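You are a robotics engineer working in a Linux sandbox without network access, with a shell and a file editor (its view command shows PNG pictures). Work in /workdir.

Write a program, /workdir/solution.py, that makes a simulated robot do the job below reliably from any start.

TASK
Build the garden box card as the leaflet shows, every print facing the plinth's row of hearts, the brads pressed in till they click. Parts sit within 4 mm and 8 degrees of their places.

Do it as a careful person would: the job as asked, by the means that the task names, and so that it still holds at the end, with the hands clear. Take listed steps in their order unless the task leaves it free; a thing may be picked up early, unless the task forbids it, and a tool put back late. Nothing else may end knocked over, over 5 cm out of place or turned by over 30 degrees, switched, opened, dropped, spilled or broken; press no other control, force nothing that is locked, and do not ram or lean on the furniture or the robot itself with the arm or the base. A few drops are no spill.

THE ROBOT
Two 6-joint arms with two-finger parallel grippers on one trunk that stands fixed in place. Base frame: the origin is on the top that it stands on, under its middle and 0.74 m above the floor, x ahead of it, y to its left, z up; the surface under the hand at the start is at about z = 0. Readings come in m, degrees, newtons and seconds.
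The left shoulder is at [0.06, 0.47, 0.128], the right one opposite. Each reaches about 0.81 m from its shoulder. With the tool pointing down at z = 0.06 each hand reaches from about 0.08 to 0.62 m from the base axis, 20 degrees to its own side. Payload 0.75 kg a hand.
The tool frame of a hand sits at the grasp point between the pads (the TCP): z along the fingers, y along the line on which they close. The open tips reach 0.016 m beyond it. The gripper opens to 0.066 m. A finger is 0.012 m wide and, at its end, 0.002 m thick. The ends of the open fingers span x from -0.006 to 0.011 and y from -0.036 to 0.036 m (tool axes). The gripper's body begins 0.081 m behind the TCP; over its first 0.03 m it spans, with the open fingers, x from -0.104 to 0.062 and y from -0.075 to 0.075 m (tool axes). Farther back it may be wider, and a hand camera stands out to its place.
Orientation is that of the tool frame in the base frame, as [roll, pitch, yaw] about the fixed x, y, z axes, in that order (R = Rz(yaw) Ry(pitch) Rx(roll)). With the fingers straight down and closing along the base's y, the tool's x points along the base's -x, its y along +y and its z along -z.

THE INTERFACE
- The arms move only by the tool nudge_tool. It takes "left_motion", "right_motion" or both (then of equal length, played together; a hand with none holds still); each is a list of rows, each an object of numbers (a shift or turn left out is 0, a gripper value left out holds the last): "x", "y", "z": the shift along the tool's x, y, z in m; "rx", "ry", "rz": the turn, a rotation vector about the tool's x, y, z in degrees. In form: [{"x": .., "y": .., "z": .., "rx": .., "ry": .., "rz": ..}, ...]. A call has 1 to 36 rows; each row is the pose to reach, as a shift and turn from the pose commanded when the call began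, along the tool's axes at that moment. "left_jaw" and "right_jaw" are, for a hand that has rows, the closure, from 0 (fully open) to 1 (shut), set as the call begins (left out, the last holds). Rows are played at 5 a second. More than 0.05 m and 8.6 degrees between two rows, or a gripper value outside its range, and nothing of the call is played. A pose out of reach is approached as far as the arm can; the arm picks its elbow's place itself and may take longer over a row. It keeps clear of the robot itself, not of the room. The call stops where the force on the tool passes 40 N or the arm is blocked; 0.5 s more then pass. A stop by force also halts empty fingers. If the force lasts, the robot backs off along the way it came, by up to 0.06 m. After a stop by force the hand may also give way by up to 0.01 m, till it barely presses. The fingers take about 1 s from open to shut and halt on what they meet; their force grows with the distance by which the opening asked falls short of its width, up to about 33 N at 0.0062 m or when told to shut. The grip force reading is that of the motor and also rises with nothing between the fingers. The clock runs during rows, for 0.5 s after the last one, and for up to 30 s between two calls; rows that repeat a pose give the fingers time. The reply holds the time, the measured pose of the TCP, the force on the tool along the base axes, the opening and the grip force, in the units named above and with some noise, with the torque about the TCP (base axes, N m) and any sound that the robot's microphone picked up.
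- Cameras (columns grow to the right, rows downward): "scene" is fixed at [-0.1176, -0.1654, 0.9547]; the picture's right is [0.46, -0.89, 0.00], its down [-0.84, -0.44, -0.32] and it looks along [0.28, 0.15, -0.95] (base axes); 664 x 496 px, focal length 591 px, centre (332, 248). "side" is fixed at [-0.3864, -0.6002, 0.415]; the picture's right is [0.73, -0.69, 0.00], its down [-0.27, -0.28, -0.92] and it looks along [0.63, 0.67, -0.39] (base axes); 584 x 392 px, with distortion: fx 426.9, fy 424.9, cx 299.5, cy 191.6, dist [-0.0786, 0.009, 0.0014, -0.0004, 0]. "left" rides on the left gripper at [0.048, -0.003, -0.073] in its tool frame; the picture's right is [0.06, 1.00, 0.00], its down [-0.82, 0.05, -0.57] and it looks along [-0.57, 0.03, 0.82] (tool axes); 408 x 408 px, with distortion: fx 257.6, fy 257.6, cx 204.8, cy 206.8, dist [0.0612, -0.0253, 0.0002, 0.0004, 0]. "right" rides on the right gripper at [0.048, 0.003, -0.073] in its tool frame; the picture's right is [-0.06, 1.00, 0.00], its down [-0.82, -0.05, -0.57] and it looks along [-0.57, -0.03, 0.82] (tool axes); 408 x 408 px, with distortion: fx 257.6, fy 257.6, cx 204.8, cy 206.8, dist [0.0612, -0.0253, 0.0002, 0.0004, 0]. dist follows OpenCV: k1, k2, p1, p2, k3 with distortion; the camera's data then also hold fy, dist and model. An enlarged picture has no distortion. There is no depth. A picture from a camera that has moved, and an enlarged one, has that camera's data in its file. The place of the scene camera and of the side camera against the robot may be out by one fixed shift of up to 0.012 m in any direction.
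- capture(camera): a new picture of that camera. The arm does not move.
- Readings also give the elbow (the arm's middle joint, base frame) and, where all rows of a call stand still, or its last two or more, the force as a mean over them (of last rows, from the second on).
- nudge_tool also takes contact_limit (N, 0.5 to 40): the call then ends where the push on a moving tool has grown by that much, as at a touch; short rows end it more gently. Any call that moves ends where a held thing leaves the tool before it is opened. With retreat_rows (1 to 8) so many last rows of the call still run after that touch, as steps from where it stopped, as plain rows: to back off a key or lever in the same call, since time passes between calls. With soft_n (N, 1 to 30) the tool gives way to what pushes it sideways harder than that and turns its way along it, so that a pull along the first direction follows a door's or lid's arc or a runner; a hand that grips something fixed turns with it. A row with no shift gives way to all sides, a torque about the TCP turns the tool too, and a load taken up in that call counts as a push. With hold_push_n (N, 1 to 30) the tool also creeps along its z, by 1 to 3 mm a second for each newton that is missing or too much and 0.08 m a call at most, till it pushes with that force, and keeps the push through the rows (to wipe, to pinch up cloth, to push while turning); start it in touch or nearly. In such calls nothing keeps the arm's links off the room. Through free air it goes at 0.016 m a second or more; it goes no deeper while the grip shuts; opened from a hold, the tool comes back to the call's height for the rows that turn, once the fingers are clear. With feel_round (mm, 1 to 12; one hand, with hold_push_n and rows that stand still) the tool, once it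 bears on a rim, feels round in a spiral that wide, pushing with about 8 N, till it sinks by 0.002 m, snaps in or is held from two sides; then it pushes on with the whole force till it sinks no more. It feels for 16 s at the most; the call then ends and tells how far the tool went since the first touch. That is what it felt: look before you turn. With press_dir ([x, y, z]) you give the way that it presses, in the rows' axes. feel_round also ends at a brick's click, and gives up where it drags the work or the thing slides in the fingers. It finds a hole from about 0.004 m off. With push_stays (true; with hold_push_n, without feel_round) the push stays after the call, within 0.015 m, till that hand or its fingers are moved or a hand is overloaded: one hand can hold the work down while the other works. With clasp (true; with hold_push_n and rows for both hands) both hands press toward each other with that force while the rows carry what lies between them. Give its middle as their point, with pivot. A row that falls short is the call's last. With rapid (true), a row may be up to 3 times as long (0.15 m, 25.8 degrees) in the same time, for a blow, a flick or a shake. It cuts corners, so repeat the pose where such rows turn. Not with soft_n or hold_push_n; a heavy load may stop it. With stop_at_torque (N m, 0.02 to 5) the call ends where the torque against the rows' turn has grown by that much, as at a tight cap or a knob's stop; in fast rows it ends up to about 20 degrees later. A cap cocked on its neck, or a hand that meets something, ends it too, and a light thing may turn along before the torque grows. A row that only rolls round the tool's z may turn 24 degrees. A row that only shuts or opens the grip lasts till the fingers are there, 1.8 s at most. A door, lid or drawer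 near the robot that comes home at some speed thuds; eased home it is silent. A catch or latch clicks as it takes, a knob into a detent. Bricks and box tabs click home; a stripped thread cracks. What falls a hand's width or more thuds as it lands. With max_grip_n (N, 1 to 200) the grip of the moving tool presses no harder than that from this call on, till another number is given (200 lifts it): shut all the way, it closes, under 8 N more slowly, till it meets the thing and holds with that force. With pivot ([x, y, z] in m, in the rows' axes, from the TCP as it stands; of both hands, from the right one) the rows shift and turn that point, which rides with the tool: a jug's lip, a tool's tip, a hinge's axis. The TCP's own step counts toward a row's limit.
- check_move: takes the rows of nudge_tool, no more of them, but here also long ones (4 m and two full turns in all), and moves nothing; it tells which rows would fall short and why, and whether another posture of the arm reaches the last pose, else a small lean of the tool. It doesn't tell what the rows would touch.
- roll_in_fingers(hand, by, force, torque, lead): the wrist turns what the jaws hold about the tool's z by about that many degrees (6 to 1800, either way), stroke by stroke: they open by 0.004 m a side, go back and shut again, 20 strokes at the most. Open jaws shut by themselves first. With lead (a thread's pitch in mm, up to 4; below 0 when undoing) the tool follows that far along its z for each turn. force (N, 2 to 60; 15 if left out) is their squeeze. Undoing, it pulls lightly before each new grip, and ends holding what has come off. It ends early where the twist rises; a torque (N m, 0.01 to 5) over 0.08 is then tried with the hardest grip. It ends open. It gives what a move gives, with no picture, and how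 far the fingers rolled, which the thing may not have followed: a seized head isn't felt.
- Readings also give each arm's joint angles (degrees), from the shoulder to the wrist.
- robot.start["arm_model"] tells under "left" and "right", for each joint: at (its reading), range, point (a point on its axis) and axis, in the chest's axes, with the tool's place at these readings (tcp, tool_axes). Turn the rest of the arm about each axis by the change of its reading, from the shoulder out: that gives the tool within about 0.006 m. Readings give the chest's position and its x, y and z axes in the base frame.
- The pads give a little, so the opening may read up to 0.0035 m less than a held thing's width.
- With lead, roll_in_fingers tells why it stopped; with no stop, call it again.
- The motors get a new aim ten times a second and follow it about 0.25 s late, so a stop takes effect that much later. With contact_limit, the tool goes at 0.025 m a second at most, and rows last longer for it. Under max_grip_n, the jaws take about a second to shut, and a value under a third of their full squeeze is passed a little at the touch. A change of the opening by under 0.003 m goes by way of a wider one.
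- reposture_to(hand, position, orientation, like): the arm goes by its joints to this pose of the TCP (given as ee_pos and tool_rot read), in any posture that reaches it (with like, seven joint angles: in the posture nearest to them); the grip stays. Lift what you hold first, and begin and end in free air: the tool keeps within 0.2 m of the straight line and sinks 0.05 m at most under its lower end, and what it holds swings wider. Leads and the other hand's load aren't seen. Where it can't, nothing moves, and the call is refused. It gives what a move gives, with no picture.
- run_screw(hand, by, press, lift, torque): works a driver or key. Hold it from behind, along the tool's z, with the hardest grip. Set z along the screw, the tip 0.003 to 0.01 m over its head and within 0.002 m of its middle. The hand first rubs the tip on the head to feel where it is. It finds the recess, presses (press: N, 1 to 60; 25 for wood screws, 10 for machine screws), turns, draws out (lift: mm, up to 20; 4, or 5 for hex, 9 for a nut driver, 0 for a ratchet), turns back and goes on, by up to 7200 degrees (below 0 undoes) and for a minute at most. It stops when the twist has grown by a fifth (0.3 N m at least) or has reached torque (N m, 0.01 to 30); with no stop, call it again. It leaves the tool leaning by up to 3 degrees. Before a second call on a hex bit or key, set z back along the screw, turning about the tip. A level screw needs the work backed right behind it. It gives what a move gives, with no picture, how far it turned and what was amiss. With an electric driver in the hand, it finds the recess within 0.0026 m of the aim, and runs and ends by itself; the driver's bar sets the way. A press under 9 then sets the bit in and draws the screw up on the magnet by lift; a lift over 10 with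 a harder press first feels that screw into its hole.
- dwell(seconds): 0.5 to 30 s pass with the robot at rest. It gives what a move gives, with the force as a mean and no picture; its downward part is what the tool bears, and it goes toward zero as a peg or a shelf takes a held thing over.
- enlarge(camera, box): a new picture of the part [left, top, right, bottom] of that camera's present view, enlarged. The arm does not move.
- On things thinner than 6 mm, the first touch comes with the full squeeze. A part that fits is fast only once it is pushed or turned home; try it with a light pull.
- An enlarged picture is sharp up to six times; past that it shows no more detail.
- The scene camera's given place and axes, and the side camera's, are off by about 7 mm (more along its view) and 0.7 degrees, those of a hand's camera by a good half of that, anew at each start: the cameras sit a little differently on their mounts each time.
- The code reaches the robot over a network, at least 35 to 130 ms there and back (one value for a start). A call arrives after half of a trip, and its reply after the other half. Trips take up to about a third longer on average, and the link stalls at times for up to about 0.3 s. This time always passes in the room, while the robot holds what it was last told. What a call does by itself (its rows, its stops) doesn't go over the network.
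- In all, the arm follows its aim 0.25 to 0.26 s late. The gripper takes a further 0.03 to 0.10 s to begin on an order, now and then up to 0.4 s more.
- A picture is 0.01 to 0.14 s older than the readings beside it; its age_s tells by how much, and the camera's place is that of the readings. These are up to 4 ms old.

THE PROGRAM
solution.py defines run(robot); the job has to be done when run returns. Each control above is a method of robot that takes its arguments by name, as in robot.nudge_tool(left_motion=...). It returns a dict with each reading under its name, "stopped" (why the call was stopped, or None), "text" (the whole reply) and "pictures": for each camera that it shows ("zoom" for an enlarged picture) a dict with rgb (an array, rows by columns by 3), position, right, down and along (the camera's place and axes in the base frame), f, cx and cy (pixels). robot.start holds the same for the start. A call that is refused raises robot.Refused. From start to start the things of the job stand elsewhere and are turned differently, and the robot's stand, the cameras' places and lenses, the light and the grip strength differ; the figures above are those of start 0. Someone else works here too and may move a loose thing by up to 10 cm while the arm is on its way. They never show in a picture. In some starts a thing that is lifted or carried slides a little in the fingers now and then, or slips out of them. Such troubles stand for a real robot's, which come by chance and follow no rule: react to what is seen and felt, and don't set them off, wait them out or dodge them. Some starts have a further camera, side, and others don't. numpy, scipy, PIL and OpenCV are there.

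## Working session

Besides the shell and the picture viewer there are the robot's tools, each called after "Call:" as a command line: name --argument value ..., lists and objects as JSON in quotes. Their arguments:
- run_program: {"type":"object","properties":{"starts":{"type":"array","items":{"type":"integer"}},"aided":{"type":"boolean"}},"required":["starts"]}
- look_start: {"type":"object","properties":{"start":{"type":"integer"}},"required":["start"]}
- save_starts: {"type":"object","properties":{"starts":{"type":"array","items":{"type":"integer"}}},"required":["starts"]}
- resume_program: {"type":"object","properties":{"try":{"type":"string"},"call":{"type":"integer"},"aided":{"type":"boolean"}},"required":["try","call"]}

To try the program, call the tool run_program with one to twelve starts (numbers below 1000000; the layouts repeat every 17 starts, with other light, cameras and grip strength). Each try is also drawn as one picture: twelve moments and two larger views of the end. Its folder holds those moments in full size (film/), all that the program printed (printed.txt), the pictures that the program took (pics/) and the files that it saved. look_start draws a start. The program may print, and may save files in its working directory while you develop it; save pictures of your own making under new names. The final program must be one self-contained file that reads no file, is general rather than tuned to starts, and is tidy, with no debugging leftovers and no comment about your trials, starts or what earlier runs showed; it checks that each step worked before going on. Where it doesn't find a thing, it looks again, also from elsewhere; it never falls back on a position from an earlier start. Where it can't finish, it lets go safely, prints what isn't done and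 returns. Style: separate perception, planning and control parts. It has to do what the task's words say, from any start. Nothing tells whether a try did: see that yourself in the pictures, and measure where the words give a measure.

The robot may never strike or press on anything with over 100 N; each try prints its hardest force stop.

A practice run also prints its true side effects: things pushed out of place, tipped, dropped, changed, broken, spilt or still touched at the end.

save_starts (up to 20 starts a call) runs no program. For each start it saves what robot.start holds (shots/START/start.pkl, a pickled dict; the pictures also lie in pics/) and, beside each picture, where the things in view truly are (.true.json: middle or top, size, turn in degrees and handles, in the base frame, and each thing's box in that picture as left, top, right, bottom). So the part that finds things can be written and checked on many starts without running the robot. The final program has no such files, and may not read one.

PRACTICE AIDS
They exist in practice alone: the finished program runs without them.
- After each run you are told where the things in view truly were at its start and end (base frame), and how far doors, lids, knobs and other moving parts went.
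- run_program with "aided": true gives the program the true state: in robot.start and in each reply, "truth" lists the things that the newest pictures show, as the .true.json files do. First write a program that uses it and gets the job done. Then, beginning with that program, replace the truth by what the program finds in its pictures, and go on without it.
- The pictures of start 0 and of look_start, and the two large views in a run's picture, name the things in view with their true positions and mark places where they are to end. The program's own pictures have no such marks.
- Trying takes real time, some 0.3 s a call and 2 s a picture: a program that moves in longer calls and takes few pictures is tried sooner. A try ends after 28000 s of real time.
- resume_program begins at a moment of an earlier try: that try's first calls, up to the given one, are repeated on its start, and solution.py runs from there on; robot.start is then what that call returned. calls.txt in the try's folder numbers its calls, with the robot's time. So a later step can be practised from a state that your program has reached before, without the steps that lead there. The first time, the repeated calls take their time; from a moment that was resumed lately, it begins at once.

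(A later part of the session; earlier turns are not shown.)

```bash
cd /workdir && cat src/f_plan.py src/f2_grips.py src/g_control.py
```

```text
def hull_points(corners, spacing=12 * MM):
    """Points along all short connections of a convex piece's corners."""
    points = [corners]
    for a, b in itertools.combinations(corners, 2):
        if np.isclose(a, b, atol=11 * MM).sum() >= 2 or abs(a[2] - b[2]) > 40 * MM > 2 * norm((a - b)[:2]) - 25 * MM:
            points.append(np.linspace(a, b, int(norm(b - a) / spacing) + 2)[1:-1])
    return np.vstack(points)


def tool_axes(yaw, tilt=0.0):
    """A tool that points down with its camera side toward `yaw`, and leans that way by `tilt`."""
    return turn(z=yaw) @ turn(x=np.pi) @ turn(y=-tilt)


def at_tips(pose):
    """The tool pose that puts the middle of the fingertips at the given pose."""
    return pose @ shift(x=-3 * MM, z=-TIP)


class Obstacles:
    """Boxes that one arm has to keep away from, and the points of that arm that are tested."""

    def __init__(self, world, hand, gap=None, ignore=(), other_angles=None, alone=False):
        self.hand = hand
        other = next(h for h in world.hands.values() if h is not hand)
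        own_load = world.load(hand.tool)
        other_pose = raised(other.pose(other_angles), 10 if alone else 0)
        boxes = [(np.eye(4), (-1, -1, -1), (1, 1, 0)),                          # table
                 (shift(z=0.08) @ turn(y=-16 * DEG), (-0.2, -0.024, 0), (0.022, 0.024, 0.6)),     # leaning post
                 (np.eye(4), (-0.4, -0.1, 0.48), (-0.02, 0.1, 0.8)),            # the head on it
                 (np.eye(4), (-0.036, -0.036, 0), (0.036, 0.036, 0.1))]
        for yaw in (0, 30 * DEG, 60 * DEG):                                     # its foot and the arms' feet
            boxes.append((turn(z=yaw), (-0.05, -0.014, 0), (0.05, 0.014, 0.04)))
            boxes.append((turn(z=yaw), (-0.014, -0.05, 0), (0.014, 0.05, 0.04)))
        for h in (hand, other):
            x, y, _ = h.kinematics.points[1]
            for yaw in (0, 45 * DEG):
                boxes.append((flat(x, y, 0, yaw), (-0.1, -0.04, 0), (0.1, 0.04, 0.02)))
                boxes.append((flat(x, y, 0, yaw), (-0.04, -0.1, 0), (0.04, 0.1, 0.02)))
            boxes.append((shift(x, y), (-0.06, -0.06, 0), (0.06, 0.06, 0.16)))
            boxes.append((shift(0.37, 0.57 * h.sign), (-0.125, -0.125, 0), (0.125, 0.125, 0.06)))    # a tray
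        boxes += [(shift(*spot), np.full(3, -11 * MM), np.full(3, 11 * MM)) for spot in world.spots]
        for thing in world.belief.frames:
            shape = getattr(thing, "shape", None)
            if shape is not None and shape.outline is not None and thing not in own_load and thing not in ignore:
                boxes.append((other_pose @ thing.value if thing.parent is other.tool else thing.pose(), *shape.bounds()))
        boxes += [(other_pose, piece.min(0), piece.max(0)) for piece in hand_hulls(other.gap)]
        into = np.array([inv(pose) for pose, _, _ in boxes])
        low, high = (np.array([box[k] for box in boxes], float) for k in (1, 2))
        self.turns, self.shifts = into[:, :3, :3].transpose(0, 2, 1), (into[:, :3, 3] - (low + high) / 2)[:, None]
        self.halves = ((high - low) / 2)[:, None]
        self.other_links = self.links(other, other.angles if other_angles is None else other_angles)[1] + 10 * alone
        self.points = np.vstack([hull_points(piece) for piece in hand_hulls(hand.gap if gap is None else gap)]
                                + [apply(thing.value, thing.shape.rows[::4, :3]) for thing in own_load])

    @staticmethod
    def links(hand, angles):
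        pose, _, joints = hand.kinematics.forward(angles + hand.joints.value)
        return pose, np.linspace(joints[2], joints[4], 7)

    def distances(self, points):
        outside = abs(points @ self.turns + self.shifts) - self.halves
        return (norm(np.maximum(outside, 0), axis=2) + np.minimum(outside.max(2), 0)).min(0)

    def clearance(self, angles, tips=0.0):
        """The least free distance round the arm; the fingertips may come lower by `tips`."""
        pose, links = self.links(self.hand, angles)
        points = apply(pose, self.points) + tips * (self.points[:, 2:] > -10 * MM) * UP
        gaps = self.distances(np.r_[points, links])
        to_other = norm(np.r_[points[::4], links][:, None] - self.other_links, axis=2).min(1)
        return min(gaps[:len(points)].min(), gaps[len(points):].min() - 0.04,
                   to_other[:-len(links)].min() - 0.045, to_other[-len(links):].min() - 0.09)


class Planner:
    """Postures, straight paths and free routes of one arm."""

    def __init__(self, world, hand):
        self.world, self.hand = world, hand
        self.random = np.random.default_rng(0)
        self.way_in = []         # postures along the last route, which may also lead back out

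    def allowed(self, angles):
        """Within the joint limits, clear of the wrist's dead point, and with the elbow over the bench."""
        limits = self.hand.kinematics.limits
        elbow = self.hand.kinematics.forward(angles)[2][2]
        return (angles > limits[:, 0] + 4 * DEG).all() and (angles < limits[:, 1] - 4 * DEG).all() \
            and angles[2] < 152 * DEG and angles[4] > 12 * DEG and abs(elbow[1]) < 0.61

    def solve(self, pose, near=None):
        hand = self.hand
        near = np.zeros(6) if near is None else near
        angles = hand.kinematics.inverse(pose @ inv(hand.tool.value), near) - hand.joints.value
        if not self.allowed(angles):
            raise Unreachable("no allowed posture")
        return angles

    def strain(self, angles):
        """How awkward a posture is: nearly stretched, tightly folded, or close to a wrist limit."""
        degrees = np.degrees(angles)
        return (max(0, 65 - degrees[2]) / 12) ** 2 + (max(0, degrees[2] - 135) / 8) ** 2 \
            + (max(0, 30 - degrees[4]) / 10) ** 2 + (max(0, degrees[4] - 105) / 10) ** 2 \
            + (max(0, abs(degrees[3]) - 70) / 30) ** 2 + (max(0, abs(degrees[5]) - 130) / 25) ** 2

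    def line(self, poses, step, start=None):
        """Postures along straight lines through the poses, at most `step` apart."""
        path = [self.hand.angles if start is None else start]
        here = self.hand.pose(path[0])
        for goal in poses:
            move = pose_twist(inv(here) @ goal)
            count = int(max(norm(move[:3]) / step, norm(move[3:]) / min(6 * DEG, 15 * step))) + 1
            for k in range(count):
                path.append(self.solve(between(here, goal, (k + 1) / count), path[-1]))
                if abs(path[-1] - path[-2]).max() > 45 * DEG:
                    raise Unreachable("the wrist would have to swing round")
            here = goal
        return path[1:]

    def spaced(self, a, b):
        ends = [self.hand.pose(angles) for angles in (a, b)]
        count = int(max(norm(ends[0][:3, 3] - ends[1][:3, 3]) / 0.028, abs(b - a).max() / (6 * DEG))) + 1
        return list(np.linspace(a, b, count + 1)[1:])

    def ways_out(self, angles):
        """Postures a little above and behind the given one."""
        pose, found = self.hand.pose(angles), []
        steps = [(0, 0, z) for z in (0.04, 0.09, 0.14, 0.19)] + [(0, y, 0.04) for y in (-0.06, 0.06)] + [(0.04, 0, 0.16)]
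        for option in [shift(*step) @ pose for step in steps] + [pose @ shift(z=z) for z in (-0.05, -0.1)]:
            try:
                found.append(self.solve(option, angles))
            except Unreachable:
                pass
        return found

    def clear_above(self, pose, gap, least):
        """The lowest pose straight above the given one from which the hand can travel freely."""
        obstacles, found = Obstacles(self.world, self.hand, gap, alone=True), raised(pose, least)
        for height in np.arange(least, 0.13, 0.01):
            try:
                clearance = obstacles.clearance(self.solve(raised(pose, height)))
            except Unreachable:
                break
            found = raised(pose, height)
            if clearance > 12 * MM:
                break
        return found

    def route(self, goal, gap, margin=14 * MM):
        """Postures that lead from the present one to the goal without touching anything."""
        start = self.hand.angles
        obstacles = Obstacles(self.world, self.hand, gap)
        ends = [(angles, min(margin, obstacles.clearance(angles) - 1.5 * MM)) for angles in (start, goal)]
        if ends[1][1] < -1 * MM:
            raise Unreachable("something is in the way at the goal")

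        def free(angles):
            needed = min([margin] + [least + 0.05 * norm(angles - end) for end, least in ends])
            return obstacles.clearance(angles) >= needed and (self.allowed(angles) or norm(angles - start) < 0.5)

        nodes, known = [start, goal], {}
        for round_ in range(8):
            path = self.shortest(nodes, known, lambda a, b: all(free(q) for q in self.halved(a, b)))
            if path:
                self.way_in = [angles for a, b in zip(path, path[1:]) for angles in self.spaced(a, b)]
                return self.way_in
            if round_ == 0:
                fresh = self.ways_out(start) + self.ways_out(goal)
            elif round_ == 1:
                fresh = self.way_in[::-1][:24:2]
            else:
                fresh = [start + (goal - start) * self.random.random() + np.radians((0, -8, -8, 0, -8, 0))
                         + self.random.normal(size=6) * np.radians((12, 12, 14, 15, 22, 25)) for _ in range(25)]
            nodes += [angles for angles in fresh if free(angles)]
        raise Unreachable("no free route")

    def halved(self, a, b):
        """Postures between two others, the middle ones first."""
        count = 2 * len(self.spaced(a, b))
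        return [a + (b - a) * k / count for k in sorted(range(1, count), key=lambda k: -(k & -k))]

    @staticmethod
    def shortest(nodes, known, connected):
        """The shortest way from the first node to the second; connections are tested only when needed."""
        weighed = np.array(nodes) * (1.5, 1.5, 1.2, 0.5, 0.7, 0.4)
        while True:
            lengths = norm(weighed[:, None] - weighed, axis=2) + 0.05
            for pair, is_open in known.items():
                if not is_open:
                    lengths[pair] = lengths[pair[::-1]] = 0
            previous = dijkstra(lengths, indices=0, return_predecessors=True)[1]
            if previous[1] < 0:
                return None
            order = [1]
            while order[0] != 0:
                order.insert(0, previous[order[0]])
            for pair in zip(order, order[1:]):
                if pair not in known:
                    known[pair] = connected(nodes[pair[0]], nodes[pair[1]])
                if not known[pair]:
                    break
            else:
                return [nodes[k] for k in order]

    def viewing_pose(self, target, azimuth, elevation, distance, roll=0.0, off_axis=18 * DEG):
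        """The tool pose that shows the target beyond the fingertips, from the given direction."""
        aim = tool_axes(azimuth, 90 * DEG - elevation) @ turn(z=roll)
        axes = aim @ turn(y=off_axis)
        return rigid(axes[:3, :3], target - distance * aim[:3, 2] - axes[:3, :3] @ self.hand.camera.value[:3, 3])

    def views(self, target, azimuth, elevation, distance, other_postures=()):
        """Postures that show the target and leave room for the other arm, the best ones first."""
        scenes = [Obstacles(self.world, self.hand, MAX_GAP, other_angles=angles) for angles in (None, *other_postures)]
        used = set()
        for swings, steps_back in (((0, -15, 15, -30, 30), (0, -35, 45)), ((0, -25, 25, -50, 50, -75, 75), (0, 45, 90))):
            options = []
            for turned, lifted, farther, roll in itertools.product(swings, (0, 10, -8, 22), steps_back,
                                                                   (0, 45, -45, 90, -90)):
                try:
                    angles = self.solve(self.viewing_pose(target, azimuth + turned * DEG, elevation + lifted * DEG,
                                                          distance + farther * MM, roll * DEG))
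                except Unreachable:
                    continue
                cost = (turned / 15) ** 2 + (lifted / 10) ** 2 + (farther / 40) ** 2 + abs(roll) / 60
                options.append((cost + 0.5 * self.strain(angles), (turned, lifted), angles))
            for _, direction, angles in sorted(options, key=lambda option: option[0]):
                if direction not in used and all(obstacles.clearance(angles) > 20 * MM for obstacles in scenes):
                    used.add(direction)
                    yield angles




def edge_points(things):
    return np.vstack([apply(thing.pose(), thing.shape.rows[:, :3]) for thing in things] + [-UP])


def finger_room(tool, gap, points):
    """The least distance between the fingers and the given points."""
    points = apply(inv(tool), points)
    back = (TIP - points[:, 2]) / MM
    near, far, _, outer = finger_section(gap, np.clip(back, 0, 86))
    x, y = points[:, 0] / MM, abs(points[:, 1]) / MM
    outside = np.c_[np.maximum(x - near, far - x), y - outer, -back]
    return (norm(np.maximum(outside, 0), axis=1) + np.minimum(outside.max(1), 0)).min() * MM


def card_grips(card):
    """Tool poses in a card's frame that pinch its upper edge, each with a cost."""
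    spots = [0] if card.tab < 20 else [0, -8, 8] if card.top(0) > 110 * MM else range(-56, 57, 8)
    for x in spots:
        if abs(x) * MM < card.outline[:, 0].max() - 7 * MM:
            top = card.top(x * MM)
            for depth, tilt, yaw in itertools.product((13, 9), (0, 10, 20, 30, 40, -10), (0, np.pi)):
                tips = shift(x * MM, 0, max(top - depth * MM, 7 * MM)) @ tool_axes(yaw, tilt * DEG)
                yield (x / 40) ** 2 + (tilt / 30) ** 2 + (13 - depth) / 4, turn(x=-90 * DEG) @ at_tips(tips)


def over_seat(seat_pose, height, lean):
    """A card above its seat, leaning forward about the lower edge of its tab."""
    return seat_pose @ shift(y=height - TAB_DEPTH) @ turn(x=lean) @ shift(y=TAB_DEPTH)


class CardPlan:
    """How one arm takes a card and seats it.

    The fingers are thicker than the gaps between the rows. A low card in front of tall ones is
    therefore leant forward and let go `early`, with its tab only part of the way in.
    """

    OPEN, RELEASED = 12 * MM, 6 * MM     # the fingers' opening round the card before and after
    ENDINGS = ((0, 0), (4 * MM, 2 * DEG), (6 * MM, 3.5 * DEG), (8 * MM, 5 * DEG))

    def __init__(self, planner, card):
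        world, plinth = planner.world, planner.world.plinth.pose()
        seats = [PLINTH_SEATS[card.name]]
        if card.name.endswith("wall"):
            seats.append(seats[0] @ turn(y=np.pi))
        left_behind, built = (edge_points(t for t in world.load(board) if t is not card)
                              for board in (card.parent, world.plinth))
        options = []
        for (cost, grip), seat_pose in itertools.product(card_grips(card.shape), seats):
            source, goal = card.pose() @ grip, plinth @ seat_pose @ grip
            try:
                postures = [planner.solve(pose) for pose in (source, raised(source, 0.03), goal, raised(goal, 0.04))]
            except Unreachable:
                continue
            cost += sum(map(planner.strain, postures)) / 4
            cost += max(0, 4 - finger_room(source, self.OPEN, left_behind) / MM) ** 2
            for early, lean in self.ENDINGS:
                room = finger_room(plinth @ over_seat(seat_pose, early, lean) @ grip, self.RELEASED, built)
                options.append((cost + early / MM + 3 * max(0, 2 - room / MM), grip, seat_pose, early, lean, postures))
        nearby = world.with_load(card.parent) + world.with_load(world.plinth)
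        obstacles = Obstacles(world, planner.hand, self.OPEN, nearby, alone=True)
        for _, self.grip, self.seat, self.early, self.lean, postures in sorted(options, key=lambda option: option[0]):
            if min(map(obstacles.clearance, postures)) > 5 * MM:
                return
        raise Unreachable("no grip on the " + card.name + " suits both its place and its seat")


def floor_gap(pose, world, discs):
    """How far the plinth at the given pose is from the other things on the table."""
    rim = apply(pose, np.pad(np.r_[world.plinth.shape.outline, along_outline(world.plinth.shape.outline, 0.01)[0]], ((0, 0), (0, 1))))
    gaps = [norm(rim[:, :2], axis=1).min() - 0.052, -apply(inv(world.easel.pose()), rim)[:, 1].max() - 3 * MM]
    for frame, points in [(rack, rim) for rack in world.racks.values()] + [(None, discs)] * (len(discs) > 0):
        shape = (frame or world.plinth).shape
        outside = abs(apply(inv(frame.pose() if frame else pose), points)[:, :2]) - shape.outline.max(0)
        distance = (norm(np.maximum(outside, 0), axis=1) + np.minimum(outside.max(1), 0)).min()
        gaps.append(distance - (0 if frame else 12 * MM))
    return min(gaps)


def plinth_slide(world):
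    """Poses that slide the plinth to the work place, turning it where there is most room."""
    goal, discs = WORK_PLACE, np.reshape(world.spots, (-1, 3))
    start = flat(*world.plinth.pose()[:2, 3], BOARD_TOP, heading(world.plinth.pose()))
    swing = wrap(heading(goal) - heading(start))
    allowance = max(0.0, 6 * MM - floor_gap(start, world, discs))
    best = (-np.inf, [])
    for x, y in itertools.product(np.arange(0.15, 0.221, 0.01), np.arange(0.0, 0.091, 0.01)):
        turning = [flat(x, y, BOARD_TOP, heading(start) + swing * part) for part in np.linspace(0, 1, 19)]
        room = min([floor_gap(between(start, turning[0], 0.5), world, discs) + allowance]
                   + [floor_gap(pose, world, discs) for pose in turning + [between(turning[-1], goal, 0.5), goal]])
        way = norm(start[:2, 3] - (x, y)) + norm(goal[:2, 3] - (x, y))
        best = max(best, (min(room, 12 * MM) - 0.03 * way, turning[::3] + [goal]), key=lambda item: item[0])
    return best[1]
# ======================================================================================
# Control
# ======================================================================================


class Slack:
    """By how much each joint trails its command: a sag, plus friction against its last motion."""

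    def __init__(self):
        self.state = np.radians([(0, 0.2), (-0.65, 0.55), (-0.5, 0.45), (0, 0.15), (0, 0.2), (0, 0.2)])
        self.scale = np.radians([0.06, 0.25, 0.25, 0.08, 0.08, 0.08])
        self.covariance = np.eye(2) * np.square(self.scale)[:, None, None]

    def lead(self, directions):
        return self.state[:, 0] + directions * self.state[:, 1]

    def learn(self, directions, trailing, travel):
        drift = np.square(self.scale * min(1.0, 0.15 + travel))
        self.covariance += drift[:, None, None] * np.diag([1, 0.15])
        for k in np.flatnonzero(abs(directions) == 1):
            row = np.array([1, directions[k]])
            gain = self.covariance[k] @ row / (row @ self.covariance[k] @ row + (0.06 * DEG) ** 2)
            self.state[k] += gain * np.clip(trailing[k] - row @ self.state[k], -0.6 * DEG, 0.6 * DEG)
            self.covariance[k] -= np.outer(gain, row @ self.covariance[k])
        self.state[:, 1] = np.clip(self.state[:, 1], 0.05 * DEG, 1.0 * DEG)


class Interrupted(Trouble):
    """The robot stopped a motion by itself."""

    def __init__(self, arm, reason):
        super().__init__("the " + arm.side + " arm stopped: " + reason)
        self.arm, self.slipped = arm, "left the tool" in reason


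class Arm:
    """Moves one arm and takes pictures with its camera."""

    def __init__(self, robot, world, side):
        self.robot, self.world, self.side = robot, world, side
        self.hand = world.hands[side]
        self.plan = Planner(world, self.hand)
        self.slack = Slack()
        self.other = None        # the other arm
        self.aim = None          # the posture that was last commanded

    def receive(self, reply):
        for hand in self.world.hands.values():
            hand.read(reply)
        return self.world.listen(reply)

    def take_over(self):
        """Commands the present posture outright, so that later rows start from a known pose."""
        self.aim = self.hand.angles + self.slack.lead(0)
        pose = self.hand.kinematics.forward(self.aim)[0]
        self.receive(self.robot.reposture_to(
            hand=self.side, position=pose[:3, 3].tolist(), like=np.insert(np.degrees(self.aim), 2, 0).tolist(),
            orientation=Rotation.from_matrix(pose[:3, :3]).as_euler("xyz", degrees=True).tolist()))

    def send(self, aims, gap=None, **options):
        """Plays commanded postures as rows, with more rows in between where two are too far apart."""
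        def pose(angles):
            return self.hand.kinematics.forward(angles)[0]

        if self.aim is None:
            self.take_over()
        rows = []
        for a, b in zip([self.aim] + aims, aims):
            move = pose_twist(inv(pose(a)) @ pose(b))
            rows += list(np.linspace(a, b, int(max(norm(move[:3]) / 0.044, norm(move[3:]) / (7.8 * DEG))) + 2)[1:])
        if gap is not None:
            options[self.side + "_jaw"] = float(np.clip(1 - gap / MAX_GAP, 0, 1))
        while rows:
            origin = inv(pose(self.aim))
            moves = [pose_twist(origin @ pose(angles)) / np.repeat((1, DEG), 3) for angles in rows[:36]]
            motion = [dict(zip(("x", "y", "z", "rx", "ry", "rz"), move.tolist())) for move in moves]
            reply = self.receive(self.robot.nudge_tool(**{self.side + "_motion": motion}, **options))
            if reply["stopped"]:
                self.aim = None
                raise Interrupted(self, reply["stopped"])
            self.aim, rows = rows[len(motion) - 1], rows[36:]

    def follow(self, path, gap=None, hold=1, touching=False, **options):
        """Goes through postures, leading each joint by its slack; learns the slack in free air."""
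        start = self.hand.angles
        directions = np.clip(np.diff([start] + path, axis=0) / (0.03 * DEG), -1, 1)
        aims = [angles + self.slack.lead(direction) for angles, direction in zip(path, directions)]
        self.send(aims + aims[-1:] * hold, gap, **options)
        if not touching:
            self.slack.learn(directions[-1], aims[-1] - self.hand.angles, norm(path[-1] - start))

    def move(self, poses, step=0.01, **options):
        self.follow(self.plan.line(poses, step), **options)

    def travel(self, angles, gap=None):
        """Goes to a posture by a free route; the fingers open on the way only if they have room."""
        widest = max(self.hand.gap, gap or 0)
        if gap is None or Obstacles(self.world, self.hand, widest).clearance(self.hand.angles) > 8 * MM:
            self.follow(self.plan.route(angles, widest), gap)
        else:
            self.follow(self.plan.route(angles, self.hand.gap))
            self.set_gap(gap)

    def park(self):
        """Takes the hand out of the way, high up on its own side."""
        sign = self.hand.sign
        angles = self.plan.solve(shift(0.24, 0.27 * sign, 0.27) @ tool_axes(100 * DEG * sign, 10 * DEG))
        if abs(angles - self.hand.angles).max() > 4 * DEG:
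            self.travel(angles)

    def approach(self, pose, gap, height):
        """Travels to the given height above a pose, coming down the last part on a straight line."""
        angles = self.plan.solve(self.plan.clear_above(pose, gap or self.hand.gap, height))
        try:
            self.travel(angles, gap)
        except Unreachable:
            self.other.park()
            self.travel(angles, gap)
        self.move([raised(pose, height)])

    def withdraw(self, height, step=4 * MM):
        """Rises slowly out of touch, and on until the hand can travel freely."""
        self.move([raised(self.hand.pose(), height)], step, touching=True, hold=0)
        self.move([self.plan.clear_above(self.hand.pose(), self.hand.gap, 0.01)], 8 * MM, hold=0)

    def visit(self, target, azimuth, elevation, distance, other_postures=(), count=3):
        """Goes to one viewing posture after another, and pauses at each."""
        for angles in itertools.islice(self.plan.views(target, azimuth, elevation, distance, other_postures), count):
            try:
                if abs(angles - self.hand.angles).max() > 2 * DEG or self.hand.gap < MAX_GAP - 2 * MM:
                    self.travel(angles, MAX_GAP)
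            except Unreachable:
                continue
            yield True

    def misfit(self, goal, points, axes):
        """How far points of the tool are from where the goal puts them, along the given axes."""
        return (apply(self.hand.pose(), points) - apply(goal, points)) @ axes

    def settle(self, goal, tolerance, points=((0, 0, TIP),), axes=np.eye(3), tries=8):
        """Corrects until the points are within the tolerance (mm), or the tries are used up."""
        for count in range(tries):
            if (abs(self.misfit(goal, points, axes)) < np.multiply(tolerance, MM * (1 + 0.08 * count))).all():
                return
            self.move([goal], 0.01, hold=0)

    def push(self, goal):
        """Goes down into a tight place. The arm gives way outward there, so it aims a little toward its shoulder."""
        inward = unit(self.hand.kinematics.points[1, :2] - goal[:2, 3])
        self.move([shift(*inward * 1.2 * MM) @ goal], 1.5 * MM, touching=True)

    def sink(self, goal, tolerance):
        """Goes down to a pose against light resistance, pushing on while the hand stays too high."""
        extra = 0.0
        for _ in range(3):
            self.move([raised(goal, -extra)], 1.5 * MM, touching=True)
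            high = self.hand.pose()[2, 3] - goal[2, 3]
            if high < tolerance:
                return
            extra += min(high, 2 * MM) * 0.7

    def set_gap(self, gap, rows=4, **options):
        """Opens or shuts the fingers with the joints relaxed, and returns the opening reached."""
        for _ in range(3):
            before = self.hand.gap
            self.send([self.hand.angles + self.slack.lead(0)] * rows, gap, **options)
            if abs(self.hand.gap - gap) < 1 * MM or abs(self.hand.gap - before) < 0.3 * MM:
                break
        return self.hand.gap

    def photograph(self, points=None, margin=12 * MM):
        """A picture of the hand's camera, enlarged on the given points."""
        return photograph(self.robot, self.world, self.hand.camera, points, margin)


def photograph(robot, world, camera, points=None, margin=12 * MM):
    lens = robot.start["pictures"][camera.name]
    size = np.array(lens["rgb"].shape[1::-1], float)
    low, high = np.zeros(2), size
    if points is not None:
        local = apply(inv(camera.pose()), points)
        depth = np.maximum(local[:, 2:], 0.02)
        pixels = local[:, :2] / depth * lens["f"] + (lens["cx"], lens["cy"])
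        border = margin * lens["f"] / depth
        low, high = np.clip((pixels - border).min(0), 0, size), np.clip((pixels + border).max(0), 0, size)
    extent = size * np.clip(((high - low) / size).max(), 1 / 5, 1)
    corner = np.clip((low + high - extent) / 2, 0, size - extent)
    box = np.clip(np.r_[corner, corner + extent], 0, np.r_[size, size])
    data = world.listen(robot.enlarge(camera=camera.name, box=box.tolist()))["pictures"]["zoom"]
    if camera.name in world.hands:
        hand = world.hands[camera.name]
        hand.note(camera_pose(data) @ inv(hand.mount), hand.angles)
    return Picture(data, camera)
```

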